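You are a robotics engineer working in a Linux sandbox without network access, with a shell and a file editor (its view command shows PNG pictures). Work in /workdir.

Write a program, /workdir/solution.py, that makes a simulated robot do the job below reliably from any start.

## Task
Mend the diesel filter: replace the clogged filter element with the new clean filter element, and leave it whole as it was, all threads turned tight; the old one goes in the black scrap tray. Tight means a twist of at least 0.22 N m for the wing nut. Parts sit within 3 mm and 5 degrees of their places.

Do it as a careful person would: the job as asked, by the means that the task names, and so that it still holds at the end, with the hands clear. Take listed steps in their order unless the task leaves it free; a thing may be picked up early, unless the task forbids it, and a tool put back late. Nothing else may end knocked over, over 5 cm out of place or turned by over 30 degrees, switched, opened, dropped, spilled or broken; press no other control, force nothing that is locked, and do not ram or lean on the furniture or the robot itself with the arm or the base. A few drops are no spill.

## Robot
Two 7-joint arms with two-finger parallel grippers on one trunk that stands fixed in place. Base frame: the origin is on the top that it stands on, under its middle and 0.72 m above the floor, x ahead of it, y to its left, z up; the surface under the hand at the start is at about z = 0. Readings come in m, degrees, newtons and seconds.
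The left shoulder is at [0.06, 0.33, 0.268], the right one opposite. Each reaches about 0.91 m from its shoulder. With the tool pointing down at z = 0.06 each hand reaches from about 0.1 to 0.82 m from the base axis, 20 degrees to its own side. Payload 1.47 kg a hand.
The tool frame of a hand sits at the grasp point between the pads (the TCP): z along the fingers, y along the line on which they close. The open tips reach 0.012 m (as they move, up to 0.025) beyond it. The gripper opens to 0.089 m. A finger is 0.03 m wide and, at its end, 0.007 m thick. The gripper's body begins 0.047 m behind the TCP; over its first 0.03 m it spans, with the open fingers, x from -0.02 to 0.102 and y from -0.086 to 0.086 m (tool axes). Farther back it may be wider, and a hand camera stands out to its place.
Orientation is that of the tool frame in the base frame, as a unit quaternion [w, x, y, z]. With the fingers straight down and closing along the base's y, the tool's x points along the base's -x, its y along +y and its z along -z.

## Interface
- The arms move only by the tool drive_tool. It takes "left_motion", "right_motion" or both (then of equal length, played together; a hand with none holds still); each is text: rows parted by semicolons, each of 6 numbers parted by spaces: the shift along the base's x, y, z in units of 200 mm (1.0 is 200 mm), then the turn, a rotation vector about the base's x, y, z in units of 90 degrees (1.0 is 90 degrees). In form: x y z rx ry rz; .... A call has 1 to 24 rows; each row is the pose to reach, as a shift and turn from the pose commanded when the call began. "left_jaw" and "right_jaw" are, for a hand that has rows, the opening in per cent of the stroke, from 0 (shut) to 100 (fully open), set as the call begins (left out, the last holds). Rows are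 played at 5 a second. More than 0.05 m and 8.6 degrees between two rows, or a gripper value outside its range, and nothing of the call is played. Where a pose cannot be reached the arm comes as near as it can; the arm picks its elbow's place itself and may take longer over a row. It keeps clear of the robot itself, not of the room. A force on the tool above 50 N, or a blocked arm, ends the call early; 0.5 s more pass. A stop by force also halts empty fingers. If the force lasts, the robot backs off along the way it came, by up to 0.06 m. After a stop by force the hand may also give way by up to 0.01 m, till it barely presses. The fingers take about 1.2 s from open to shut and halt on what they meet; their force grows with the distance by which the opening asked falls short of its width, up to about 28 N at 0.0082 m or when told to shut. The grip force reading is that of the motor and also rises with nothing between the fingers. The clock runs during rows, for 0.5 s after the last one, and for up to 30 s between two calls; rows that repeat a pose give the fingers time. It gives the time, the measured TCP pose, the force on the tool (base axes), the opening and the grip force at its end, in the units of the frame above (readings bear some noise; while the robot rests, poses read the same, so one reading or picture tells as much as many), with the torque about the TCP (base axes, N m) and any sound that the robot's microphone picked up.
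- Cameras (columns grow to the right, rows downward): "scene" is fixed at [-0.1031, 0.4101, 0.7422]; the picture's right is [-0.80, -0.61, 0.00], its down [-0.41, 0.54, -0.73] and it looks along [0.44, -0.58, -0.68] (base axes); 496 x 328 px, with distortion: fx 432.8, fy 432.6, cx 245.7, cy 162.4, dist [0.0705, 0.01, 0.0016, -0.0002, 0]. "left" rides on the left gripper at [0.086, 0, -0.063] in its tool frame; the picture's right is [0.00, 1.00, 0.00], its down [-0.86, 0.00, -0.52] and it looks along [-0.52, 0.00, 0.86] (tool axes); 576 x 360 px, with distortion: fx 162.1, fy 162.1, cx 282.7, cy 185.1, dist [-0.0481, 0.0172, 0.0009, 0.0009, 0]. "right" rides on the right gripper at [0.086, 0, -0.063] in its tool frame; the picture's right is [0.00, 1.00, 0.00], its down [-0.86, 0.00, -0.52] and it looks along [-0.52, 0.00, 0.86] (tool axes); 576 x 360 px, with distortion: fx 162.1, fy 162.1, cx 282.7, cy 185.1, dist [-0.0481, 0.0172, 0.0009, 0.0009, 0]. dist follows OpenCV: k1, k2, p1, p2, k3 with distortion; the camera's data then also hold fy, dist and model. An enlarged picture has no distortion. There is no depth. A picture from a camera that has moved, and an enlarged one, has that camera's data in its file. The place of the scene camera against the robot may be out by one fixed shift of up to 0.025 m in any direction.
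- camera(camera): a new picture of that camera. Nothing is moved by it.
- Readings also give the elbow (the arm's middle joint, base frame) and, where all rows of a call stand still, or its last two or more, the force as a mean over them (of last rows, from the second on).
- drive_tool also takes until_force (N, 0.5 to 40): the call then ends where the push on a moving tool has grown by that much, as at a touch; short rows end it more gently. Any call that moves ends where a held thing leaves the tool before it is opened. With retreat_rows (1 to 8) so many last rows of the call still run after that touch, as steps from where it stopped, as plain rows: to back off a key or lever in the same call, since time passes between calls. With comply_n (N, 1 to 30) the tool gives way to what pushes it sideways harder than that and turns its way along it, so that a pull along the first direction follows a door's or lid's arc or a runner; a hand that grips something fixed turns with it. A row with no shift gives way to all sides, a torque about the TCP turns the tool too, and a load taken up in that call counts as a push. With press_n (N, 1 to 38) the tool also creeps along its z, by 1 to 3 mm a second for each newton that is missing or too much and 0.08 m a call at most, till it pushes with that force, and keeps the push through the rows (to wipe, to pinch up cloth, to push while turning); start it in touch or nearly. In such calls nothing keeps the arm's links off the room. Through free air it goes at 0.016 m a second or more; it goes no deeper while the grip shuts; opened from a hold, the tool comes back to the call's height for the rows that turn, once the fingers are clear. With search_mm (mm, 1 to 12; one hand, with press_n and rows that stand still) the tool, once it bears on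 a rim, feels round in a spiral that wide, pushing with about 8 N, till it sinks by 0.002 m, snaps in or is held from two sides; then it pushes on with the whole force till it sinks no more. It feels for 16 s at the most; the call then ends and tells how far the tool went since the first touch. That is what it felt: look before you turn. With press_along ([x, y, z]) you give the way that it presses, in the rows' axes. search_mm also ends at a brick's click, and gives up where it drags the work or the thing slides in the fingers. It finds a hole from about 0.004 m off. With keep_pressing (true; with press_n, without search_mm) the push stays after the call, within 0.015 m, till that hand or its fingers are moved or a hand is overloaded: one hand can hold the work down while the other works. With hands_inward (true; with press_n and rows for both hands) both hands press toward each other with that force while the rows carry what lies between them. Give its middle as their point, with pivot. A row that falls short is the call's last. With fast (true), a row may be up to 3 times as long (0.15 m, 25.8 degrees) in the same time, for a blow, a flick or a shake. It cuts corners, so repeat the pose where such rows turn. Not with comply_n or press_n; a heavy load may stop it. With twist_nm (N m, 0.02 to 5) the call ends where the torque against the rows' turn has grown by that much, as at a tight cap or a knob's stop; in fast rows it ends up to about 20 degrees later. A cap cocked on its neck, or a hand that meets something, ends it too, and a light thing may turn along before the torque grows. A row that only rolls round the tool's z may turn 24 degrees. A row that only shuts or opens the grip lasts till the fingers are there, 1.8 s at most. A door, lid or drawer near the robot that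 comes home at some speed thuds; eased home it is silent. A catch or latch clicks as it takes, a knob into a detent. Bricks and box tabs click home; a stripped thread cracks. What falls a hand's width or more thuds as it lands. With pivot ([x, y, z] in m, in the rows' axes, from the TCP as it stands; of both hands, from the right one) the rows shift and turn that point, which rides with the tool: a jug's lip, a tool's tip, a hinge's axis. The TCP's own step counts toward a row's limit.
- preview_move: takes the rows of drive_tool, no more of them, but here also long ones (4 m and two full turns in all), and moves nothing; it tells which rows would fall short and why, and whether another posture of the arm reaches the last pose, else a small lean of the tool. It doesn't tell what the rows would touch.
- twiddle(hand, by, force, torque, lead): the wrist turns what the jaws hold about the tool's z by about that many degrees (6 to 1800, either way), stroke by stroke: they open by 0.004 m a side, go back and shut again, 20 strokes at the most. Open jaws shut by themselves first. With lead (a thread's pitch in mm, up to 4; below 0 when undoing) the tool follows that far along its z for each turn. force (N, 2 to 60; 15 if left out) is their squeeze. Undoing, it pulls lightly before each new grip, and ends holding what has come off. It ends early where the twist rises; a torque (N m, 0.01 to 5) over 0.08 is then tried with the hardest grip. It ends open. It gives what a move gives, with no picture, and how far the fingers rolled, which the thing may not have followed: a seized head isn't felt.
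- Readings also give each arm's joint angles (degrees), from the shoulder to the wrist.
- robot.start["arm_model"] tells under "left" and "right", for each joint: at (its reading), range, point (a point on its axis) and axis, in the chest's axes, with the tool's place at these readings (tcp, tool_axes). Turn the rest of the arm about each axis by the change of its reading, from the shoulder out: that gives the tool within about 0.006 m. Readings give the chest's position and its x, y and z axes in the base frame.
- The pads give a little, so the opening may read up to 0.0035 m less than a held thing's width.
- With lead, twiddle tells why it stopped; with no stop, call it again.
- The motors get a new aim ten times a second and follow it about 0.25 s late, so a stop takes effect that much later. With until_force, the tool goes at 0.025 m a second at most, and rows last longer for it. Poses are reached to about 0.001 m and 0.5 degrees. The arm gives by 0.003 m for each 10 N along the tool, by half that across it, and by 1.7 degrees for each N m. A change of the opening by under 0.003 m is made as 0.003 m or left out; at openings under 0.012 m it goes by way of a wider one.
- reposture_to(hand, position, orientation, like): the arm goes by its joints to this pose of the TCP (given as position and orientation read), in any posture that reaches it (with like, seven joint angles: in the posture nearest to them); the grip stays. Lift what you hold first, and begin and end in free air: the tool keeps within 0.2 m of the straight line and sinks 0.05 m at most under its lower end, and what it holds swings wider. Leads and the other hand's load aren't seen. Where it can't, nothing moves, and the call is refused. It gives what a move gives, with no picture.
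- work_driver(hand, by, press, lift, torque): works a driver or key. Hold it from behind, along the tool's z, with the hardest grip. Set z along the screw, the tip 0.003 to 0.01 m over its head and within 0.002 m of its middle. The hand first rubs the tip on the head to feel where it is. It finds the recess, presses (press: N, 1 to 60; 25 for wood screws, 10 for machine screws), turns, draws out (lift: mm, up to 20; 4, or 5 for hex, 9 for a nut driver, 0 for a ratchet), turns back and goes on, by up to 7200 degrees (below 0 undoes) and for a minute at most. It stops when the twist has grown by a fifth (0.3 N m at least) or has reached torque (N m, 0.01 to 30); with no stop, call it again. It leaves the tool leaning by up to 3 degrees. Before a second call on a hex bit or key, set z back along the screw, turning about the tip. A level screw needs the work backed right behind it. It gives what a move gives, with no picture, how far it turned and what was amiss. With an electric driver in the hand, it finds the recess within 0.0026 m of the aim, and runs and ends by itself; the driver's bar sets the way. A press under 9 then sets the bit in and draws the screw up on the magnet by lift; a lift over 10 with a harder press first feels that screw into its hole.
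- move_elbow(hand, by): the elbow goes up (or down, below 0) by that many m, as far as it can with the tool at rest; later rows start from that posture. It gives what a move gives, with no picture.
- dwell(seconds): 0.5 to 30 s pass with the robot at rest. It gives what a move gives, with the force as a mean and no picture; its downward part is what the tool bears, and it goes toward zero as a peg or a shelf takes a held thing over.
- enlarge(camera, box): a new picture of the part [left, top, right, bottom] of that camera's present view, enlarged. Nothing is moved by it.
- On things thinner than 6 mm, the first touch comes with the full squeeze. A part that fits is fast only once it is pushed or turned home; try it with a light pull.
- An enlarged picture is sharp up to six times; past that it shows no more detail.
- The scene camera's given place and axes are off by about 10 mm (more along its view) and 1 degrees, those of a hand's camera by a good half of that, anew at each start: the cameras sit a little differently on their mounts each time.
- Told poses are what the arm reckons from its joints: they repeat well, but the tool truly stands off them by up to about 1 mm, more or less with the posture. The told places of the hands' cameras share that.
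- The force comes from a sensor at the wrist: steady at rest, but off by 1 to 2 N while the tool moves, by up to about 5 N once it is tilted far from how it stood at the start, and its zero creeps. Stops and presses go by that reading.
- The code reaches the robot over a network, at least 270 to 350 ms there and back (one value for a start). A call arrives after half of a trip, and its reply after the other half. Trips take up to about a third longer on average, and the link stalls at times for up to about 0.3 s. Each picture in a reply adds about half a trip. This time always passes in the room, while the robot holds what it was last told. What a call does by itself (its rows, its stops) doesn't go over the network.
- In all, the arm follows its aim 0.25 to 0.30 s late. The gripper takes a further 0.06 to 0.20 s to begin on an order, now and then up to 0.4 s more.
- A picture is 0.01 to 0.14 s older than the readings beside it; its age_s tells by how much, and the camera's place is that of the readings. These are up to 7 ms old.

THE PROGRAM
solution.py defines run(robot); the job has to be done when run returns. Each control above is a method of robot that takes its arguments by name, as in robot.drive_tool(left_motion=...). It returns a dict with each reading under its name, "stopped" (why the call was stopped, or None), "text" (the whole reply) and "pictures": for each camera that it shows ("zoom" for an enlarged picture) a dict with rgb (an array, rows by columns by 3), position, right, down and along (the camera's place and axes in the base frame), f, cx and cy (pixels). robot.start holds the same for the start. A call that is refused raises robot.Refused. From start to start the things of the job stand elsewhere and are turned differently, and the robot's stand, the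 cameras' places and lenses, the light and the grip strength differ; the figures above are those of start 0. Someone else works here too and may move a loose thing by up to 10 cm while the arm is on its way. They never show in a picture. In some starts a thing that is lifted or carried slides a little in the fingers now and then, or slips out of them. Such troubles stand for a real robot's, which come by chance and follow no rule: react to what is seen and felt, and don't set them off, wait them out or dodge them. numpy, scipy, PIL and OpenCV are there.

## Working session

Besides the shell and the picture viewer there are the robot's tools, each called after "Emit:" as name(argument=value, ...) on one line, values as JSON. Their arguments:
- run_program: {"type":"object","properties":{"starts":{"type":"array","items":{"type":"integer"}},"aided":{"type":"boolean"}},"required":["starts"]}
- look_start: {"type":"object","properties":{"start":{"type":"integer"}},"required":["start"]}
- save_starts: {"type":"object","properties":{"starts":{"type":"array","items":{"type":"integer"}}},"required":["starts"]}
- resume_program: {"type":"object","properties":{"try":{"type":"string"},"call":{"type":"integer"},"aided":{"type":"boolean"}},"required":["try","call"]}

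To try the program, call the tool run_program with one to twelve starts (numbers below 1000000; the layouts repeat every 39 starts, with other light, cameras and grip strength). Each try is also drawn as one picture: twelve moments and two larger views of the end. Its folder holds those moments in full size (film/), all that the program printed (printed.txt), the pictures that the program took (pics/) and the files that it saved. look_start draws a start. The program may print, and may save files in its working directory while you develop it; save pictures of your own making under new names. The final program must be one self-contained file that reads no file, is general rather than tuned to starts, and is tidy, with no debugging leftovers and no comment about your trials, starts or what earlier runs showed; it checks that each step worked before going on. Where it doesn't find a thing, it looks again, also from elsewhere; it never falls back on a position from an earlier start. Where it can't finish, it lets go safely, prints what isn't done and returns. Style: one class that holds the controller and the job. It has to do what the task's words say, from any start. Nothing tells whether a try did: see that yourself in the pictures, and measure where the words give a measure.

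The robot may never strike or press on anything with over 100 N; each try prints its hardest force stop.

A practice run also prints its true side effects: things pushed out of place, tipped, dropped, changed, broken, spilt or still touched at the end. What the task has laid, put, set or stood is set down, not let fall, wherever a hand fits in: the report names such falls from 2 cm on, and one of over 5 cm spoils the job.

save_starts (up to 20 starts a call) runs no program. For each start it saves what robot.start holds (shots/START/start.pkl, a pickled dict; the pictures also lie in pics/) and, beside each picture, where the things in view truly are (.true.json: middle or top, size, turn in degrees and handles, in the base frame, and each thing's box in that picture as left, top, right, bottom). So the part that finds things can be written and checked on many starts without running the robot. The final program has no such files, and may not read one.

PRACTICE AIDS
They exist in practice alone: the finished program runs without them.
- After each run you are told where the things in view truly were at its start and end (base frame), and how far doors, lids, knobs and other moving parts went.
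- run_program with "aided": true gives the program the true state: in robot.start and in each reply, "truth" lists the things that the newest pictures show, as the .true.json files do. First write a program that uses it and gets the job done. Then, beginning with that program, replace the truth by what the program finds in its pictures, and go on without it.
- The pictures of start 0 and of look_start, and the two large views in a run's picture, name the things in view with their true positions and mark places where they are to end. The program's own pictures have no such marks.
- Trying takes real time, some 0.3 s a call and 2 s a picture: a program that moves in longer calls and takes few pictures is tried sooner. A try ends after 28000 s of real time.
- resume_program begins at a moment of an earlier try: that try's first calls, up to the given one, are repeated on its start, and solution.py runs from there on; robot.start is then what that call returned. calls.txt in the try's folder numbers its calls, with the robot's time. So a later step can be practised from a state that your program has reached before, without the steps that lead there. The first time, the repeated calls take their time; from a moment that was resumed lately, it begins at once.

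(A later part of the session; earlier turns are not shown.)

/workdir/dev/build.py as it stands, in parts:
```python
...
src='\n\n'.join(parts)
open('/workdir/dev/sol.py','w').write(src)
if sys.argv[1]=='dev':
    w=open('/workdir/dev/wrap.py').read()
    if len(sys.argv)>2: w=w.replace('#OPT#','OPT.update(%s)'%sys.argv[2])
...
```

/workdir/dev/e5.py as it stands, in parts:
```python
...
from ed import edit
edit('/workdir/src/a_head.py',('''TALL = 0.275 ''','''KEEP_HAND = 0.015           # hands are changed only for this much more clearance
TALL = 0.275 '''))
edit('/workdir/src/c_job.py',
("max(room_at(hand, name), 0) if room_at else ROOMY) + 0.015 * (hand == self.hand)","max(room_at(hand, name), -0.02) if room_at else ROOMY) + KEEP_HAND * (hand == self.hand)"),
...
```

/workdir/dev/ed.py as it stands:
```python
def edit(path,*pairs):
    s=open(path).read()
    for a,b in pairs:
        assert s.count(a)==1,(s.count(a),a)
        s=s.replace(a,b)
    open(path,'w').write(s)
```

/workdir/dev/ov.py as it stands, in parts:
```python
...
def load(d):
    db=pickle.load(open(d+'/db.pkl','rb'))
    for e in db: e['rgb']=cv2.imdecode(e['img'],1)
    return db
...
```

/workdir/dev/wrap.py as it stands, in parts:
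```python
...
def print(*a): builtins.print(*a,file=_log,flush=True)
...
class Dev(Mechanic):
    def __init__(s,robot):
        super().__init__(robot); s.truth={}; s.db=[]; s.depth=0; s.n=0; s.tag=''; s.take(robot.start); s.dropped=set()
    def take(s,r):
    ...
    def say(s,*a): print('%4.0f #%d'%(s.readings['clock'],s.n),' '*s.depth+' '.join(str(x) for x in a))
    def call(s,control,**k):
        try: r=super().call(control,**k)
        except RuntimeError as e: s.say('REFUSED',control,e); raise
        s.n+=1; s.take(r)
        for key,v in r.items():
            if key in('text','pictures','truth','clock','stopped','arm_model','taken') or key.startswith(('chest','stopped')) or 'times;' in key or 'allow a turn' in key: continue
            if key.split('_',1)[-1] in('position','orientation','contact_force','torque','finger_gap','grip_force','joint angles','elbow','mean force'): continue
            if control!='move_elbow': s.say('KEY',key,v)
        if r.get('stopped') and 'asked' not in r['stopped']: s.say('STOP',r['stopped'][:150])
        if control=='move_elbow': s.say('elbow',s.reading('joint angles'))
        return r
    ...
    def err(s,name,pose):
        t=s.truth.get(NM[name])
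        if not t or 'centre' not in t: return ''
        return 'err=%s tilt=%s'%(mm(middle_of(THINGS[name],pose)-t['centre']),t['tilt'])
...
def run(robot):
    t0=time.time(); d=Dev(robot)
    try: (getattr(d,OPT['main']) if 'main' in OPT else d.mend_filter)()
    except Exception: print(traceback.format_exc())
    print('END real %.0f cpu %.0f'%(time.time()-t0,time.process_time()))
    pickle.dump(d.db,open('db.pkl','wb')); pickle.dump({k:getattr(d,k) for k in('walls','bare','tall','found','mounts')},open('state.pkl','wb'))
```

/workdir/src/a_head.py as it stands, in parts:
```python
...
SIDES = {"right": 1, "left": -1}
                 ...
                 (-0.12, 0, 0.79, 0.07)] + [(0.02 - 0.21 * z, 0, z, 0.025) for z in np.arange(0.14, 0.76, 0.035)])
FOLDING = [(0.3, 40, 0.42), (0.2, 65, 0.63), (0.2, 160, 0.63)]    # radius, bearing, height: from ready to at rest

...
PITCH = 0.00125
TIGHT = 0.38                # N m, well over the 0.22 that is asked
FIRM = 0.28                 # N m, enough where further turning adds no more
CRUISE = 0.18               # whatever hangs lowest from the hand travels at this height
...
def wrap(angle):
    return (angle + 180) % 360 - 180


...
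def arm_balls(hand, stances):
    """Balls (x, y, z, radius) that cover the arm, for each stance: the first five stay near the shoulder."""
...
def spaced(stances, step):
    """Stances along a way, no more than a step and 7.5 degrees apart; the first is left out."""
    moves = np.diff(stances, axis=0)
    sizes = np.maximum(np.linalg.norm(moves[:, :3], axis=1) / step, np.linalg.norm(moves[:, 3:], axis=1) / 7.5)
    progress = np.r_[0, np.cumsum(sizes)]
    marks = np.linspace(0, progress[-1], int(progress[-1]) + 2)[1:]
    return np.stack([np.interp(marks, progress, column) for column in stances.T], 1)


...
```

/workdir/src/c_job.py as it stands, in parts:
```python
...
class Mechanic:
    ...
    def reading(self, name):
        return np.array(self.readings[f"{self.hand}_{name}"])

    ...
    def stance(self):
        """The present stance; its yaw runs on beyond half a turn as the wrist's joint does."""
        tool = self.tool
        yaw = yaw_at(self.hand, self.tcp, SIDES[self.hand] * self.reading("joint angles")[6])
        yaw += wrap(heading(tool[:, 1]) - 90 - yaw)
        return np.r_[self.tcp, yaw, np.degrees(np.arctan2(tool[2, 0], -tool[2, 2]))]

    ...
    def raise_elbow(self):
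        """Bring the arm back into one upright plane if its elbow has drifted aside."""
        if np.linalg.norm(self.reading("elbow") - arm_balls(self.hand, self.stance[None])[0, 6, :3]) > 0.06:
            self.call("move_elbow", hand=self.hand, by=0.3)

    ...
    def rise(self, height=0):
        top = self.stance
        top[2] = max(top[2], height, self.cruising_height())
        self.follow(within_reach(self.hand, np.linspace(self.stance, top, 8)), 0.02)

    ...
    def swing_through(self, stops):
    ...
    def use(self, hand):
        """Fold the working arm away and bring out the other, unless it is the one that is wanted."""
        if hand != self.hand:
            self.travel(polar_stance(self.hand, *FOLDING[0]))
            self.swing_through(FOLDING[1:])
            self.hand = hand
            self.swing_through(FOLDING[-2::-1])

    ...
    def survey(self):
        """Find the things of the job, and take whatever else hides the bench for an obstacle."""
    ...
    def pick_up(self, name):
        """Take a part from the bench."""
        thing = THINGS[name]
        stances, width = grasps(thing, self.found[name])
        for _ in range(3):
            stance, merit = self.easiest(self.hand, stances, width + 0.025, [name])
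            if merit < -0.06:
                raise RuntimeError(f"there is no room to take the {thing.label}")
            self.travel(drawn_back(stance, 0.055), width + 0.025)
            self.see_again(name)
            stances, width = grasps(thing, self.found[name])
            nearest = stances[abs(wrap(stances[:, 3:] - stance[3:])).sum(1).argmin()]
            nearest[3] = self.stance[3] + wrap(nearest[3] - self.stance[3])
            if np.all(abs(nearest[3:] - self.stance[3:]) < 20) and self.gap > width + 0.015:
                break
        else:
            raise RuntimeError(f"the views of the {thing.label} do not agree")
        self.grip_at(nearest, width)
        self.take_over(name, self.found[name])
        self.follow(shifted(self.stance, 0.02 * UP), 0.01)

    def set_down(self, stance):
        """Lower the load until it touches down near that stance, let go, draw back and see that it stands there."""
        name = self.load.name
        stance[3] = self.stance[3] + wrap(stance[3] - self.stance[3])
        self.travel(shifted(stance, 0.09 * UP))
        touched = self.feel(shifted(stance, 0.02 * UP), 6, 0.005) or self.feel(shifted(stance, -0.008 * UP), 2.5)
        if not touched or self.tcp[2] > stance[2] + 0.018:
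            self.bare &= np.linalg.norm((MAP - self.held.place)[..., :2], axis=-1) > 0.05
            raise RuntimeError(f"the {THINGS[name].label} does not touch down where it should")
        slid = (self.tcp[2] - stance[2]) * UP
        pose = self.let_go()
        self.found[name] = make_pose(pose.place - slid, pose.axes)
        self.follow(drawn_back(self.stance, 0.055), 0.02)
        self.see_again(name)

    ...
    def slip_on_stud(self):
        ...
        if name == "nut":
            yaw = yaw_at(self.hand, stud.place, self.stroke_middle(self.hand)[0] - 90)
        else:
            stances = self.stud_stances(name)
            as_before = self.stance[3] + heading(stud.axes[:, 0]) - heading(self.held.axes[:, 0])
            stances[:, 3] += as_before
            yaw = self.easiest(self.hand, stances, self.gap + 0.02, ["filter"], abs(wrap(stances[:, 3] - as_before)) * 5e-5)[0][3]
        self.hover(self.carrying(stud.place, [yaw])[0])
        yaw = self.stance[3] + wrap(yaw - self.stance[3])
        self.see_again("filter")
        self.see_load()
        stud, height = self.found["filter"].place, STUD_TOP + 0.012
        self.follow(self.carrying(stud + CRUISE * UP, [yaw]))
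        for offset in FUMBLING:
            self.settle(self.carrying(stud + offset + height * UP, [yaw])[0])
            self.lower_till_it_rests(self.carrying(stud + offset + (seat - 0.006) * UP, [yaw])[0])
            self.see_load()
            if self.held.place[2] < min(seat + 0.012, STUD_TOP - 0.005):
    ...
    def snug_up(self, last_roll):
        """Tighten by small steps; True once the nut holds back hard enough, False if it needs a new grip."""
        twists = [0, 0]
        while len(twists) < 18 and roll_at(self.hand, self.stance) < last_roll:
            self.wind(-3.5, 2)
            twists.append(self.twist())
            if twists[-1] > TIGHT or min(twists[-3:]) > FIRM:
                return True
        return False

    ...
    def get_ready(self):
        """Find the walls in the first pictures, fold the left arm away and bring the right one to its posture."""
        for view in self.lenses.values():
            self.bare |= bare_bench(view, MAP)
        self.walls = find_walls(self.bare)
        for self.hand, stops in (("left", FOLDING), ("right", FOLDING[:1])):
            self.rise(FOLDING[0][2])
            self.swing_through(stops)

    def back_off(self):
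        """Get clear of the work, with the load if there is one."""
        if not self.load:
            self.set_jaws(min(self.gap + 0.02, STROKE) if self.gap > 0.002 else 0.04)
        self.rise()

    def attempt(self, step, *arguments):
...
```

```bash
cd /workdir && cat runs/020_start18/log.txt | cut -c1-200 | head -60; tail -50 runs/020_start33/log.txt | cut -c1-220
```

```text
   0 #0 get_ready
   1 #1  REFUSED reposture_to reposture_to was refused: it found no way there; nothing moved
   1 #1  FAIL get_ready reposture_to was refused: it found no way there; nothing moved p=[391.4 432.3 420.5] yaw=0 roll=-163 tilt=0 F=[-0.2  0.  -0.2] Tz=0.00 gap=88.9 j3=20
Trying again: reposture_to was refused: it found no way there; nothing moved.
   1 #1 back_off
   4 #3 get_ready
   5 #4  REFUSED reposture_to reposture_to was refused: it found no way there; nothing moved
   5 #4  FAIL get_ready reposture_to was refused: it found no way there; nothing moved p=[391.5 432.3 420.3] yaw=0 roll=-163 tilt=0 F=[-0.1  0.   0.1] Tz=-0.01 gap=88.9 j3=20
Trying again: reposture_to was refused: it found no way there; nothing moved.
   5 #4 back_off
   8 #6 get_ready
   9 #7  REFUSED reposture_to reposture_to was refused: it found no way there; nothing moved
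   9 #7  FAIL get_ready reposture_to was refused: it found no way there; nothing moved p=[391.5 432.3 420.3] yaw=0 roll=-163 tilt=0 F=[0.1 0.  0.2] Tz=-0.01 gap=88.9 j3=20
Trying again: reposture_to was refused: it found no way there; nothing moved.
   9 #7 back_off
  12 #9 get_ready
  14 #10  REFUSED reposture_to reposture_to was refused: it found no way there; nothing moved
  14 #10  FAIL get_ready reposture_to was refused: it found no way there; nothing moved p=[391.5 432.3 420.3] yaw=0 roll=-163 tilt=0 F=[0.1 0.1 0. ] Tz=0.00 gap=88.9 j3=20
Trying again: reposture_to was refused: it found no way there; nothing moved.
  14 #10 back_off
  16 #12 get_ready
  18 #13  REFUSED reposture_to reposture_to was refused: it found no way there; nothing moved
  18 #13  FAIL get_ready reposture_to was refused: it found no way there; nothing moved p=[391.5 432.3 420.3] yaw=0 roll=-163 tilt=0 F=[-0.2  0.2  0.2] Tz=0.00 gap=88.9 j3=20
Giving up: reposture_to was refused: it found no way there; nothing moved. Not done: get ready, survey the bench, take off the wing nut, take off the lid, take off the clamp cup, take off the clogged 
  18 #13 leave
  18 #13  back_off
END real 16 cpu 1
 282 #142     feel 5 to z 173.9 free p=[186.6 46.7 173.7] yaw=-19 roll=-90 tilt=-0 F=[ 0.  -0.2 -0.7] Tz=0.01 gap=18.0 j3=23
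 284 #143     feel 10 to z 186.9 free p=[186.7 46.8 187.7] yaw=-19 roll=-90 tilt=0 F=[ 0.  -0.4 -0.7] Tz=0.01 gap=18.0 j3=22
 284 #144     fit[28] nut ok s=0.49 c=0.79 [186.8 46.6 161.5] y-20 t1 err=[-0.2 -0.5 0.0] tilt=1
 284 #144     load [-0.2 -0.4 26.2]
 286 #145  set_aside
 286 #145     easiest right [330.1 -310.5 26.2] roll 24 tilt 0 merit 32
 286 #145   set_down
 306 #151    KEY the right forearm leant on something, up to 170 N 
 306 #151    KEY hardest press of base, trunk or arm so far 164 N
 306 #151    KEY stops so far 1
 306 #151    STOP stopped in row 17 (right hand): the arm was blocked (forearm on something outside); the commanded pose is now the measured one
 306 #151    FAIL set_down stopped in row 17 (right hand): the arm was blocked (forearm on something outside); the commanded pose is now the measured one p=[329.7 -316.4 69.0] yaw=33 roll=150 tilt=0 F=[ 0.4 -0.9 -0.8] Tz
Trying again: stopped in row 17 (right hand): the arm was blocked (forearm on something outside); the commanded pose is now the measured one.
 306 #151 back_off
 307 #152  KEY the right forearm leant on something, up to 88 N 
 307 #152  KEY hardest press of base, trunk or arm so far 164 N
 307 #152  KEY stops so far 2
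 307 #152  STOP stopped in row 2 (right hand): the arm was blocked (forearm on something outside); the commanded pose is now the measured one
 307 #152  FAIL back_off stopped in row 2 (right hand): the arm was blocked (forearm on something outside); the commanded pose is now the measured one p=[327.4 -317.3 71.9] yaw=34 roll=149 tilt=1 F=[-0.1 -0.4 -0.6] Tz=0.
Trying again: stopped in row 2 (right hand): the arm was blocked (forearm on something outside); the commanded pose is now the measured one.
 307 #152 back_off
 309 #153  KEY the right forearm leant on something, up to 74 N 
 309 #153  KEY hardest press of base, trunk or arm so far 164 N
 309 #153  KEY stops so far 3
 309 #153  STOP stopped in row 2 (right hand): the arm was blocked (forearm on something outside); the commanded pose is now the measured one
 309 #153  FAIL back_off stopped in row 2 (right hand): the arm was blocked (forearm on something outside); the commanded pose is now the measured one p=[325.7 -320.9 72.1] yaw=34 roll=148 tilt=2 F=[-0.2 -0.2 -0.7] Tz=0.
Trying again: stopped in row 2 (right hand): the arm was blocked (forearm on something outside); the commanded pose is now the measured one.
 309 #153 back_off
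 311 #154  KEY the right forearm leant on something, up to 64 N 
 311 #154  KEY hardest press of base, trunk or arm so far 164 N
 311 #154  KEY stops so far 4
 311 #154  STOP stopped in row 2 (right hand): the arm was blocked (forearm on something outside); the commanded pose is now the measured one
 311 #154  FAIL back_off stopped in row 2 (right hand): the arm was blocked (forearm on something outside); the commanded pose is now the measured one p=[324.2 -322.8 72.0] yaw=34 roll=147 tilt=3 F=[ 0.   0.1 -0.5] Tz=0.
Trying again: stopped in row 2 (right hand): the arm was blocked (forearm on something outside); the commanded pose is now the measured one.
 311 #154 back_off
 312 #155  KEY the right forearm leant on something, up to 42 N 
 312 #155  KEY hardest press of base, trunk or arm so far 164 N
 312 #155  KEY stops so far 5
 312 #155  STOP stopped in row 2 (right hand): the arm was blocked (forearm on something outside); the commanded pose is now the measured one
 312 #155  FAIL back_off stopped in row 2 (right hand): the arm was blocked (forearm on something outside); the commanded pose is now the measured one p=[323.0 -325.0 72.6] yaw=34 roll=147 tilt=3 F=[ 0.  -0.1 -0.7] Tz=0.
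Giving up: stopped in row 2 (right hand): the arm was blocked (forearm on something outside); the commanded pose is now the measured one. Not done: take off the wing nut, take off the lid, take off the clamp cup, take of
 312 #155 leave
 312 #155  back_off
 313 #156   KEY the right forearm leant on something, up to 44 N 
 313 #156   KEY hardest press of base, trunk or arm so far 164 N
 313 #156   KEY stops so far 6
 313 #156   STOP stopped in row 2 (right hand): the arm was blocked (forearm on something outside); the commanded pose is now the measured one
 313 #156   FAIL back_off stopped in row 2 (right hand): the arm was blocked (forearm on something outside); the commanded pose is now the measured one p=[321.7 -327.0 72.0] yaw=34 roll=146 tilt=4 F=[ 0.  -0.2 -0.5] Tz=0
The hand could not be taken clear: stopped in row 2 (right hand): the arm was blocked (forearm on something outside); the commanded pose is now the measured one.
END real 453 cpu 13
```

```bash
cd /workdir && sed -n 143,153p runs/020_start33/calls.txt | cut -c1-900; python3 - <<'EOF'
import pickle,numpy as np
np.set_printoptions(precision=2,suppress=True,linewidth=200)
for s in range(39):
    st=pickle.load(open(f'shots/{s}/start.pkl','rb'))
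    print(s,' | '.join('%s %s %s'%(np.array(st[h+'_position']),np.array(st[h+'_orientation']).round(1),np.array(st[h+'_joint angles']).round().astype(int)) for h in('left','right')))
EOF
```

```text
143 284.1 s drive_tool
144 284.4 s enlarge
145 286.2 s drive_tool
146 287.8 s drive_tool
147 291.5 s drive_tool
148 295.0 s drive_tool
149 297.2 s drive_tool
150 301.6 s drive_tool
151 306.0 s drive_tool
152 307.2 s drive_tool
153 308.9 s drive_tool
0 [0.36 0.16 0.4 ] [0. 0. 1. 0.] [  76  -31  -32  112  -16   95 -133] | [ 0.36 -0.14  0.4 ] [ 0. -0.  1.  0.] [  62  -24  -22  111   -9   92 -139]
1 [ 0.31 -0.06  0.41] [0. 0. 1. 0.] [  55    0    2   87    0   93 -123] | [ 0.36 -0.53  0.33] [0. 0. 1. 0.] [-53 -24  16 122   6  81 140]
2 [ 0.32 -0.06  0.4 ] [0. 0. 1. 0.] [  45   -1   11   90    0   91 -124] | [ 0.35 -0.54  0.4 ] [ 0. -0.  1.  0.] [-53 -23  13 111   5  91 139]
3 [0.32 0.04 0.39] [ 0. -0.  1.  0.] [  44  -16    4  107    1   89 -133] | [ 0.34 -0.2   0.38] [ 0. -0.  1.  0.] [  64  -37  -25  120  -15   94 -138]
4 [0.37 0.13 0.36] [ 0. -0.  1.  0.] [  53  -23  -16  117   -6   85 -141] | [ 0.34 -0.19  0.38] [-0.  0.  1.  0.] [  64  -35  -25  119  -14   93 -138]
5 [ 0.39 -0.    0.39] [ 0. -0.  1.  0.] [  39    0    6   90    0   90 -135] | [ 0.43 -0.49  0.41] [ 0.  0.  1. -0.] [-73 -17  40  99  11  94 147]
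6 [ 0.39 -0.02  0.38] [0. 0. 1. 0.] [  40    2    6   90    0   88 -133] | [ 0.4  -0.47  0.38] [0. 0. 1. 0.] [-66 -26  33 112  14  90 144]
7 [ 0.46 -0.02  0.31] [0. 0. 1. 0.] [  32   11   10   90   -2   79 -138] | [ 0.37 -0.39  0.4 ] [0. 0. 1. 0.] [-54 -36  28 115  16  97 151]
8 [0.38 0.27 0.33] [0. 0. 1. 0.] [  50  -35  -28  128  -16   84 -152] | [ 0.32 -0.05  0.39] [0. 0. 1. 0.] [  41  -18    6  108    2   89 -134]
9 [0.37 0.13 0.4 ] [0. 0. 1. 0.] [  60  -22  -21  108   -8   92 -140] | [ 0.55 -0.33  0.36] [0. 0. 1. 0.] [ 107  -34  -82   91  -34   94 -155]
10 [0.32 0.03 0.41] [0. 0. 1. 0.] [  39  -15    8  103    2   92 -133] | [ 0.37 -0.28  0.38] [-0. -0.  1. -0.] [  76  -47  -38  118  -28  101 -138]
11 [0.38 0.08 0.39] [0. 0. 1. 0.] [  46  -12   -7  103   -2   89 -141] | [ 0.34 -0.19  0.34] [0. 0. 1. 0.] [  62  -37  -25  128  -15   87 -138]
12 [ 0.32 -0.03  0.41] [0. 0. 1. 0.] [  47   -5    7   92    1   93 -127] | [ 0.38 -0.54  0.32] [0. 0. 1. 0.] [-55 -19  18 119   6  79 141]
13 [ 0.46 -0.    0.34] [ 0. -0.  1.  0.] [  30    9   10   87   -2   84 -139] | [ 0.38 -0.44  0.34] [-0.  0.  1.  0.] [-58 -32  29 124  15  85 146]
14 [0.36 0.42 0.34] [0. 0. 1. 0.] [-50 -37  23 129  14  86 148] | [0.46 0.02 0.33] [-0.  0.  1.  0.] [  32   11   10   87   -2   82 -138]
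15 [0.37 0.13 0.34] [ 0. -0.  1.  0.] [  53  -23  -16  121   -6   82 -141] | [ 0.34 -0.2   0.38] [0. 0. 1. 0.] [  64  -37  -25  120  -15   94 -138]
16 [ 0.32 -0.05  0.41] [0. 0. 1. 0.] [  50   -2    6   89    0   93 -124] | [ 0.39 -0.44  0.36] [0. 0. 1. 0.] [-62 -30  32 118  16  88 146]
17 [ 0.39 -0.05  0.31] [0. 0. 1. 0.] [  44    4    5   98    0   78 -131] | [ 0.41 -0.43  0.31] [ 0. -0.  1.  0.] [-62 -30  36 125  17  80 148]
18 [0.39 0.43 0.4 ] [0. 0. 1. 0.] [-44 -25  20 111   8  93 154] | [0.39 0.02 0.38] [0. 0. 1. 0.] [  42    2    5   90    0   88 -133]
19 [ 0.32 -0.05  0.39] [0. 0. 1. 0.] [  45   -3   11   94    1   90 -125] | [ 0.4  -0.45  0.38] [-0. -0.  1. -0.] [-57 -25  29 114  12  89 149]
20 [ 0.39 -0.07  0.34] [0. 0. 1. 0.] [  46    7    5   89   -1   84 -129] | [ 0.35 -0.51  0.32] [0. 0. 1. 0.] [-58 -29  20 126  10  81 138]
21 [0.37 0.12 0.36] [0. 0. 1. 0.] [  51  -20  -14  114   -5   85 -142] | [ 0.34 -0.2   0.35] [ 0. -0.  1.  0.] [  62  -38  -25  127  -15   88 -138]
22 [0.37 0.14 0.33] [ 0. -0.  1.  0.] [  63  -25  -25  122  -11   81 -138] | [ 0.41 -0.21  0.32] [0. 0. 1. 0.] [  80  -33  -46  122  -24   83 -139]
23 [ 0.32 -0.05  0.41] [0. 0. 1. 0.] [  45   -2   11   90    0   93 -125] | [ 0.38 -0.41  0.39] [0. 0. 1. 0.] [-55 -32  28 114  14  94 151]
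24 [0.33 0.21 0.41] [ 0. -0.  1.  0.] [  67  -38  -26  116  -16   98 -136] | [ 0.32 -0.04  0.37] [0. 0. 1. 0.] [  42  -18    5  111    2   87 -134]
25 [ 0.32 -0.05  0.39] [0. 0. 1. 0.] [  51   -3    5   93    0   90 -125] | [ 0.34 -0.42  0.39] [0. 0. 1. 0.] [-48 -37  19 121  12  94 148]
26 [0.36 0.53 0.34] [0. 0. 1. 0.] [-48 -24  11 122   4  82 141] | [0.39 0.   0.39] [ 0. -0.  1.  0.] [  40   -1    5   92    0   89 -135]
27 [0.34 0.31 0.41] [0. 0. 1. 0.] [  73  -50  -35  115  -28  108 -140] | [ 0.55 -0.33  0.36] [0. 0. 1. 0.] [ 109  -38  -79   90  -37   96 -153]
28 [ 0.39 -0.02  0.37] [ 0. -0.  1.  0.] [  42    2    4   91    0   87 -133] | [ 0.39 -0.44  0.31] [0. 0. 1. 0.] [-57 -30  30 127  15  80 147]
29 [0.33 0.21 0.37] [0. 0. 1. 0.] [  65  -41  -26  124  -17   94 -136] | [ 0.51 -0.09  0.33] [0. 0. 1. 0.] [   5    7   26   92   -3   82 -149]
30 [0.37 0.12 0.36] [0. 0. 1. 0.] [  51  -20  -14  114   -4   85 -142] | [ 0.36 -0.16  0.36] [ 0. -0.  1.  0.] [  64  -29  -25  119  -12   87 -138]
31 [ 0.46 -0.03  0.36] [0. 0. 1. 0.] [  33   13   10   80   -2   87 -137] | [ 0.43 -0.44  0.35] [0. 0. 1. 0.] [-61 -24  36 116  14  84 151]
32 [0.37 0.46 0.39] [ 0. -0.  1.  0.] [-61 -29  26 114  12  93 143] | [ 0.46 -0.01  0.37] [0. 0. 1. 0.] [  27    8   13   84   -2   88 -141]
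33 [0.33 0.21 0.39] [0. 0. 1. 0.] [  68  -38  -27  118  -16   97 -136] | [ 0.38 -0.1   0.31] [ 0. -0.  1.  0.] [  54  -18  -16  120   -5   77 -140]
34 [ 0.38 -0.08  0.34] [0. 0. 1. 0.] [  42    8   10   89   -2   83 -128] | [ 0.32 -0.38  0.36] [0. 0. 1. 0.] [-50 -46  24 129  17  94 148]
35 [0.37 0.28 0.35] [0. 0. 1. 0.] [  49  -37  -27  124  -16   89 -153] | [ 0.39 -0.06  0.31] [ 0. -0.  1.  0.] [  36  -10    4  115    1   76 -141]
36 [ 0.46 -0.01  0.34] [0. 0. 1. 0.] [  29   11   14   86   -2   84 -138] | [ 0.42 -0.42  0.34] [0. 0. 1. 0.] [-55 -26  31 119  13  84 153]
37 [ 0.32 -0.05  0.4 ] [ 0. -0.  1. -0.] [  45   -2   11   90    0   91 -124] | [ 0.39 -0.44  0.41] [0. 0. 1. 0.] [-62 -28  30 110  14  95 146]
38 [0.53 0.08 0.35] [ 0. -0.  1.  0.] [  10   11   21   84   -4   85 -150] | [ 0.33 -0.22  0.39] [0. 0. 1. 0.] [  64  -40  -24  120  -16   97 -138]
```

View /workdir/runs/020_start33/film.png

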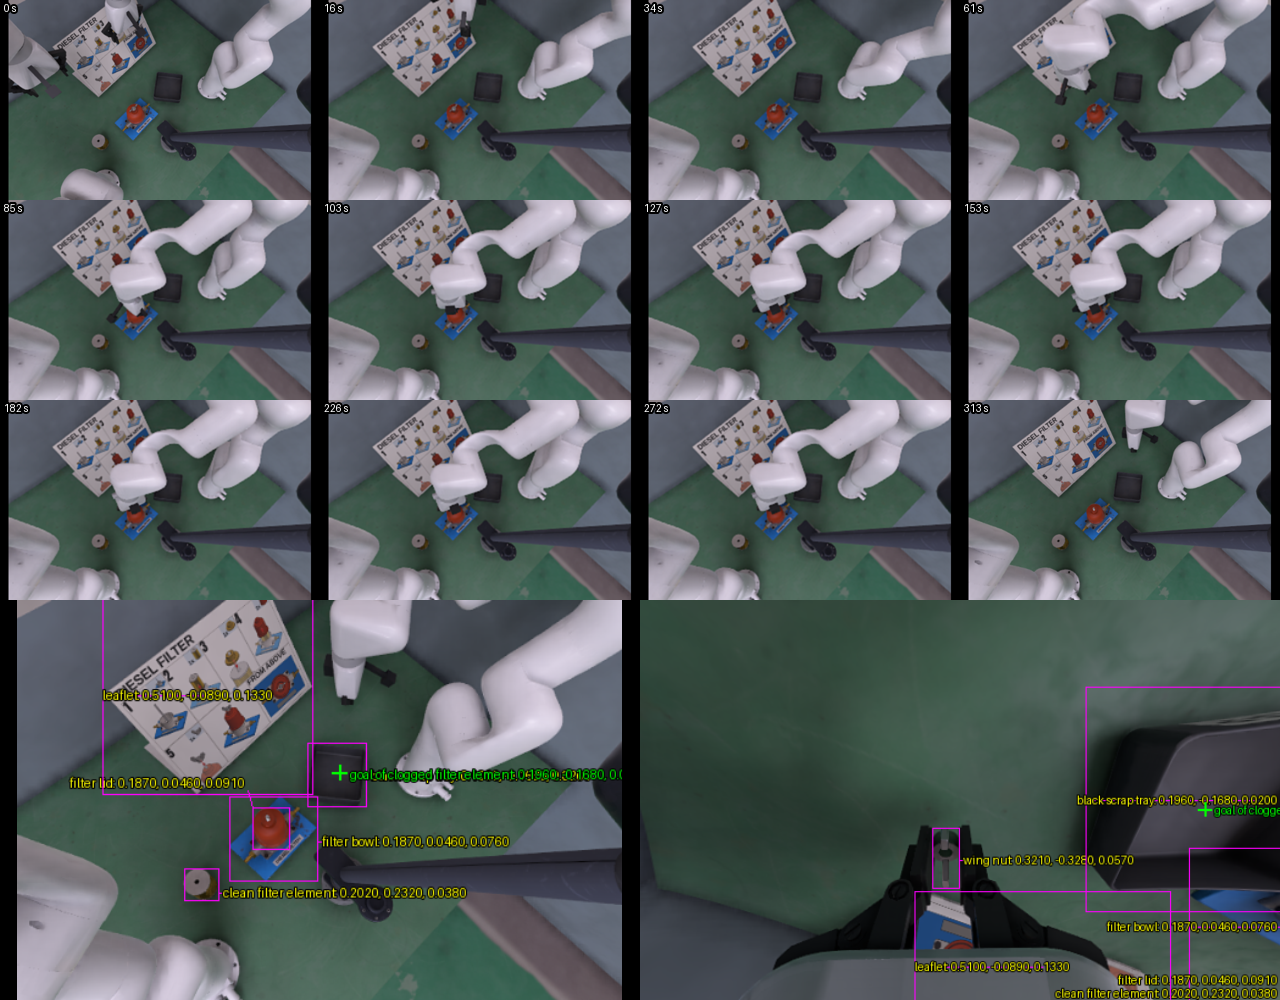

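```bash
cd /workdir && cat > dev/e6.py <<'EOF'
import sys; sys.path.insert(0,'/workdir/dev')
from ed import edit
edit('/workdir/src/a_head.py',("FOLDING = [(0.3, 40, 0.42),","FOLDING = [(0.3, 30, 0.42),"),
('''    moves = np.diff(stances, axis=0)
''','''    stances = np.c_[stances[:, :3], np.unwrap(stances[:, 3], period=360), stances[:, 4]]
    moves = np.diff(stances, axis=0)
'''))
edit('/workdir/src/c_job.py',
('''            nearest[3] = self.stance[3] + wrap(nearest[3] - self.stance[3])
            if np.all(abs(nearest[3:] - self.stance[3:]) < 20) and''','''            if np.all(abs(wrap(nearest[3:] - stance[3:])) < 20) and'''),
('''        stance[3] = self.stance[3] + wrap(stance[3] - self.stance[3])
''',''),
('''        yaw = self.stance[3] + wrap(yaw - self.stance[3])
''',''),
('''        for self.hand, stops in (("left", FOLDING), ("right", FOLDING[:1])):
            self.rise(FOLDING[0][2])
            self.swing_through(stops)
''','''        for self.hand in sorted(SIDES, key=lambda hand: -SIDES[hand] * self.readings[f"{hand}_position"][1]):
            self.rise(FOLDING[0][2])
            self.swing_through(FOLDING[:1])
        self.hand = "left"
        self.swing_through(FOLDING[1:])
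        self.hand = "right"
'''),
('''"""Find the walls in the first pictures, fold the left arm away and bring the right one to its posture."""''','''"""Find the walls, draw both arms back (first the one that reaches farther across) and fold the left away."""'''),
('''if self.gap > 0.002 else 0.04)
''','''if self.gap > 0.002 else 0.04)
        self.raise_elbow()
'''),
)
edit('/workdir/dev/wrap.py',
("        if control=='move_elbow': s.say(","""        if len(s.walls) and control!='enlarge':
            e=s.reading('elbow'); w=(s.walls[:,2]-s.walls[:,:2]@e[:2]).min(); dev=np.linalg.norm(e-arm_balls(s.hand,s.stance[None])[0,6,:3])
            if s.readings['clock']>25:
                if w<s.wmin[0]: s.wmin=(round(w,3),s.hand,s.tag,s.n)
                if dev>s.dmax[0]: s.dmax=(round(dev,3),s.hand,s.tag,s.n)
        if control=='move_elbow': s.say("""),
("s.dropped=set()","s.dropped=set(); s.wmin=(9,); s.dmax=(0,)"),
("    print('END real %.0f cpu %.0f'%(time.time()-t0,time.process_time()))","    print('END real %.0f cpu %.0f'%(time.time()-t0,time.process_time()),'elbow-wall',*d.wmin,'elbow-dev',*d.dmax)"),
)
EOF
python3 dev/e6.py && cat > dev/h_ready.py <<'EOF'
    def test(s):
        s.get_ready(); s.survey()
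        s.say('WALLS',s.walls.round(2).tolist(),len(s.tall))
        for n in s.found: s.say('FOUND',n,s.err(n,s.found[n]))
        s.use('left'); s.use('right')
EOF
python3 dev/build.py dev "dict(jpg=1,main='test')" dev/h_ready.py; python3 -c "import numpy; print(numpy.__version__)"; grep -vE "^\s+[0-9]+ #[0-9]+ +(fit|shut|wind|feel|load)" runs/020_start22/log.txt | sed -n 30,90p | cut -c1-170
```

```text
2.3.5
 366 #189     easiest right [300.0 -460.3 30.0] roll 32 tilt 0 merit 29
 366 #189   set_down
 374 #192    elbow [-13.1 -42.3 -11.5 143.9  -8.1  78.   39.9]
 386 #198 take_off old
 386 #198  choose old {'right': (34, 4), 'left': (34, 3)}
 386 #198  use right
 386 #198  lift_from_stud old
 396 #201   elbow [ 46.3 -29.4  21.7 136.2  11.   71.9  11.9]
 410 #209  set_in_tray
 410 #209     easiest right [202.3 -190.0 90.0] roll -0 tilt 0 merit 1
 414 #211   elbow [ 68.4 -27.4   3.  126.    1.4  81.4  20.8]
 418 #213   elbow [ 60.9 -66.   -7.1 144.4  -6.4 101.4  11.9]
 420 #215   elbow [ 60.2 -71.5  -8.1 156.3  -7.9  94.8  11.9]
 420 #216     easiest right [207.1 -196.4 90.2] roll -3 tilt 0 merit -1
 420 #216   set_down
 424 #218    elbow [ 50.9 -59.7  -5.4 153.1  -4.8  86.2   3.5]
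 436 #224 put_on new
 436 #224  choose new {'right': (34, -2), 'left': (34, -2)}
 436 #224    easiest right [136.9 192.2 55.5] roll 130 tilt -20 merit 9
 436 #224    easiest left [136.9 192.2 55.5] roll -13 tilt -20 merit 14
 436 #224  use right
 436 #224  pick_up new
 436 #224     easiest right [136.9 192.2 55.5] roll 130 tilt -20 merit 9
 458 #236  set_aside
 458 #236     easiest right [494.6 -380.2 54.9] roll -7 tilt -20 merit 26
 458 #236   set_down
 479 #244  choose new {'right': (34, -2), 'left': (34, -2)}
 479 #244    easiest right [490.8 -380.4 85.5] roll 3 tilt 0 merit 35
 479 #244    easiest left [486.5 -378.8 54.6] roll -39 tilt 35 merit -60
 479 #244  use right
 479 #244  pick_up new
 479 #244     easiest right [490.8 -380.4 85.5] roll 3 tilt 0 merit 35
 496 #253  slip_on_stud
 496 #253     easiest right [162.4 -7.9 107.5] roll -54 tilt 0 merit 33
 498 #254   KEY heard thud
 498 #254   STOP stopped in row 8 (right hand): the held thing left the tool; the commanded pose is now the measured one
 498 #254   FAIL slip_on_stud the clean element has slipped from the fingers p=[490.6 -380.4 333.5] yaw=-191 roll=4 tilt=0 F=[ 0.6 -0.4 -0.4] Tz=0.02 gap=17.7 j3=-8
Trying again: the clean element has slipped from the fingers.
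 498 #254 back_off
 502 #256 put_on new
 508 #258  elbow [ 48.5 -29.1  18.  125.4   9.2  82.7  13.1]
 515 #263  recognise new
 515 #265  choose new {'right': (34, -2), 'left': (34, -2)}
 515 #265    easiest right [466.1 -369.2 85.5] roll 4 tilt 0 merit 35
 515 #265    easiest left [463.7 -367.9 55.5] roll -30 tilt 20 merit -54
 515 #265  use right
 515 #265  pick_up new
 515 #265     easiest right [466.1 -369.2 85.5] roll 4 tilt 0 merit 35
 535 #274  slip_on_stud
 535 #274     easiest right [162.4 -7.9 107.5] roll -53 tilt 0 merit 33
 582 #293  elbow [ 57.6 -28.2  11.4 127.1   5.6  80.6  16.5]
 584 #295 put_on cup
 584 #295  choose cup {'right': (35, -17), 'left': (35, 4)}
 584 #295    easiest right [300.0 -459.8 30.0] roll 32 tilt 0 merit 33
 584 #295    easiest left [300.0 -459.8 30.0] roll -3 tilt 0 merit -118
 584 #295  use right
 584 #295  pick_up cup
 584 #295     easiest right [300.0 -459.8 30.0] roll 32 tilt 0 merit 33
 592 #298   elbow [-14.6 -42.3 -10.6 145.9  -7.4  76.1  39.7]
 608 #308  slip_on_stud
 608 #308     easiest right [162.2 -7.9 127.0] roll 33 tilt 0 merit 35
```

```bash
cd /workdir && for s in 1 2 9 12 14 22 23 24 26 27; do echo "== $s: $(grep twist runs/020_start$s/log.txt | awk '{printf "%s ", $4}')"; grep -E "mount" runs/020_start$s/log.txt | cut -c1-120; done; sed -n '/put_on lid/,/put_on nut/p' runs/020_start1/log.txt | cut -c1-170 | head -60
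```

```text
== 1: 0.05 0.22 0.25 0.37 0.48 
  64 #39     mount [-3.7 0.7 -2.0 4.2 7.8 14.2] score 0.50 err=[-0.0 -0.5 0.0] tilt=0
 462 #240     mount [-1.6 -2.1 10.7 1.5 -5.7 6.4] score 0.69 err=[0.4 -0.3 -0.0] tilt=0
== 2: 0.11 0.14 0.21 0.26 0.29 0.31 0.31 
  74 #48     mount [4.3 -4.4 -8.0 6.6 0.4 -3.4] score 0.53 err=[0.2 0.6 0.0] tilt=0
== 9: 0.12 0.18 0.24 0.21 0.35 0.28 0.43 
  70 #40     mount [-1.1 -1.6 3.8 5.4 11.2 0.1] score 0.51 err=[0.3 0.0 0.0] tilt=0
 435 #223     mount [-5.5 -1.3 0.3 -3.4 0.2 -8.2] score 0.72 err=[0.3 -0.1 -0.0] tilt=0
== 12: 0.15 0.19 0.22 0.30 0.31 0.37 
  73 #44     mount [-3.8 -0.4 3.8 1.6 3.4 -7.0] score 0.46 err=[-1.2 -0.2 0.0] tilt=0
== 14: 0.02 0.11 0.26 0.18 0.31 0.34 0.44 
  69 #38     mount [5.9 -0.4 -13.1 -13.5 7.8 12.0] score 0.49 err=[0.0 -0.4 -0.0] tilt=0
 435 #226     mount [1.1 -2.4 -0.7 -3.8 -1.8 10.3] score 0.72 err=[0.6 -0.2 -0.0] tilt=0
== 22: 0.11 0.14 0.27 0.28 0.31 0.38 
  76 #43     mount [4.7 2.6 -5.9 -0.8 3.5 3.2] score 0.49 err=[0.3 -0.1 0.0] tilt=0
== 23: 0.07 0.13 0.22 0.29 0.37 0.27 0.38 0.43 
  67 #39     mount [2.5 6.3 -0.4 -2.0 1.2 6.2] score 0.53 err=[0.3 -0.0 -0.0] tilt=0
== 24: 0.08 0.13 0.27 0.28 0.31 0.36 
  66 #39     mount [2.7 -1.6 -5.1 -1.9 8.9 -5.4] score 0.54 err=[0.5 -0.0 -0.0] tilt=0
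 433 #229     mount [-6.5 2.5 4.4 -12.9 -7.0 -16.6] score 0.72 err=[0.5 -0.2 -0.0] tilt=0
== 26: 0.09 0.09 0.19 0.23 0.21 0.25 0.37 0.41 
  95 #54     mount [-1.8 -1.1 -10.2 -7.2 4.1 7.9] score 0.49 err=[0.0 -0.3 0.0] tilt=0
== 27: 0.10 0.12 0.23 0.30 0.34 0.42 
  68 #39     mount [-7.9 -3.0 -6.4 9.3 2.6 -8.9] score 0.46 err=[-0.1 0.2 -0.0] tilt=0
 430 #224     mount [-6.6 4.0 -0.8 -5.6 -1.5 -2.8] score 0.69 err=[-1.1 1.1 -0.0] tilt=0
 585 #299 put_on lid
 585 #299  choose lid {'right': (35, 2), 'left': (35, -135)}
 585 #299    easiest right [189.6 -99.4 99.5] roll -1 tilt 0 merit 35
 585 #299    easiest left [189.6 -99.4 99.5] roll -5 tilt 0 merit 35
 585 #299  use left
 585 #299  pick_up lid
 585 #299     easiest left [189.6 -99.4 99.5] roll -5 tilt 0 merit 35
 592 #303     fit[57] lid ok s=0.66 c=0.98 [189.6 -99.3 0.0] y0 t0 err=[-0.4 0.7 -0.5] tilt=0
 592 #303     fit[57] lid NO s=0.18 c=0.74 [220.2 -72.8 39.5] y45 t93 err=[-1.1 -4.4 -7.8] tilt=0
 598 #305     feel 3 to z 99.5 free p=[189.6 -99.6 99.6] yaw=-250 roll=-3 tilt=0 F=[0.  0.1 0. ] Tz=-0.01 gap=54.0 j3=21
 600 #306     shut p=[189.6 -99.7 99.7] yaw=-250 roll=-3 tilt=0 F=[0.  0.3 0.1] Tz=-0.01 gap=0.0 j3=21
 600 #306   FAIL pick_up the fingers have missed their hold p=[189.6 -99.7 99.7] yaw=-250 roll=-3 tilt=0 F=[0.  0.3 0.1] Tz=-0.01 gap=0.0 j3=21
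Trying again: the fingers have missed their hold.
 600 #306 back_off
 604 #308 put_on lid
 604 #308  choose lid {'right': (35, 2), 'left': (35, -135)}
 604 #308    easiest right [189.6 -99.3 99.5] roll 1 tilt 0 merit 35
 604 #308    easiest left [189.6 -99.3 99.5] roll -3 tilt 0 merit 35
 604 #308  use left
 604 #308  pick_up lid
 604 #308     easiest left [189.6 -99.3 99.5] roll -3 tilt 0 merit 35
 606 #310     fit[58] lid NO s=0.03 c=0.00 [168.6 -77.5 0.0] y-0 t0 err=[-63.4 67.5 -0.5] tilt=0
 606 #310     fit[58] lid NO s=0.09 c=0.21 [215.9 -132.4 39.5] y-16 t93 err=[-58.8 24.6 -7.8] tilt=0
 606 #310   FAIL pick_up the lid is not where it was p=[189.7 -99.3 153.5] yaw=-250 roll=-3 tilt=-0 F=[0.  0.5 0. ] Tz=-0.01 gap=54.0 j3=22
Trying again: the lid is not where it was.
 606 #310 back_off
 610 #312 put_on lid
 616 #316    fit[59] lid NO s=0.24 c=0.01 [332.6 -250.1 47.3] y127 t0 err=[100.6 -105.1 46.8] tilt=0
 616 #316    fit[59] lid NO s=0.24 c=0.02 [332.7 -250.2 48.6] y127 t1 err=[100.7 -105.8 48.1] tilt=0
 622 #319  recognise lid
 622 #320     fit[61] lid ok s=0.62 c=0.97 [232.2 -144.8 0.0] y0 t0 err=[0.2 0.2 -0.5] tilt=0
 622 #320     fit[61] lid NO s=0.23 c=0.75 [239.4 -184.8 39.5] y-89 t93 err=[6.3 4.7 -7.8] tilt=0
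 622 #320  choose lid {'right': (35, 2), 'left': (35, -135)}
 622 #320    easiest right [232.2 -144.8 99.5] roll -23 tilt 0 merit 34
 622 #320    easiest left [232.2 -144.8 99.5] roll 20 tilt 0 merit 34
 622 #320  use left
 622 #320  pick_up lid
 622 #320     easiest left [232.2 -144.8 99.5] roll 20 tilt 0 merit 34
 630 #323     fit[62] lid ok s=0.68 c=0.98 [232.5 -144.6 0.0] y-0 t0 err=[0.5 0.4 -0.5] tilt=0
 630 #323     fit[62] lid NO s=0.21 c=0.75 [219.2 -119.8 39.5] y120 t93 err=[9.6 -13.2 -7.8] tilt=0
 636 #325     feel 3 to z 99.5 free p=[232.5 -145.4 99.4] yaw=-270 roll=20 tilt=-0 F=[0.4 0.4 0. ] Tz=-0.01 gap=54.0 j3=15
 639 #327     shut p=[232.6 -144.2 99.3] yaw=-270 roll=20 tilt=0 F=[0.  0.4 0.3] Tz=0.00 gap=29.3 j3=15
 639 #328     fit[63] lid ok s=0.63 c=0.85 [232.6 -144.0 0.0] y-0 t0 err=[0.6 1.0 -0.5] tilt=0
 639 #328     load [-0.5 -0.3 99.3]
 641 #329  slip_on_stud
 641 #329     easiest left [332.6 -250.1 145.5] roll -101 tilt 0 merit 35
 650 #333     fit[64] filter ok s=0.71 c=0.40 [332.7 -250.6 0.0] y127 t0 err=[0.7 -0.6 -0.0] tilt=0
 650 #334     fit[65] lid ok s=0.55 c=0.79 [296.4 -276.7 184.2] y127 t0 err=[-0.4 -0.7 -0.3] tilt=0
 650 #334     load [-0.5 -0.3 99.3]
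 669 #339     feel 4 to z 139.4 TOUCH p=[332.9 -250.4 149.0] yaw=-144 roll=-101 tilt=0 F=[-0.5  0.6 -1.7] Tz=0.00 gap=29.3 j3=-0
 670 #340     feel 7 to z 139.4 TOUCH p=[332.7 -250.5 148.9] yaw=-144 roll=-101 tilt=0 F=[-0.9  0.9 -1.9] Tz=0.00 gap=29.3 j3=-0
 670 #341     fit[66] lid ok s=0.51 c=0.80 [332.6 -250.4 49.6] y125 t0 err=[-0.5 0.5 0.1] tilt=0
 670 #341     load [-0.6 -0.3 99.3]
 680 #346    fit[67] filter ok s=0.61 c=0.51 [332.3 -249.9 0.0] y126 t0 err=[0.3 0.1 -0.0] tilt=0
 680 #346    fit[67] lid ok s=0.57 c=0.93 [332.3 -249.9 46.3] y127 t0 err=[0.3 0.1 -0.2] tilt=0
 680 #346 put_on nut
```

```bash
cd /workdir && python3 - <<'EOF'
import sys; sys.path.insert(0,'/workdir/dev')
from ed import edit
edit('/workdir/src/a_head.py',("TIGHT = 0.38 ","TIGHT = 0.4  "),("FIRM = 0.28 ","FIRM = 0.3  "))
edit('/workdir/src/c_job.py',("twists = [0, 0]\n        while len(twists) < 18","twists = [0]\n        while len(twists) < 17"),("min(twists[-3:])","min(twists[-4:])"))
EOF
python3 dev/build.py dev "dict(jpg=1,main='test')" dev/h_ready.py
```

```text
(no output)
```

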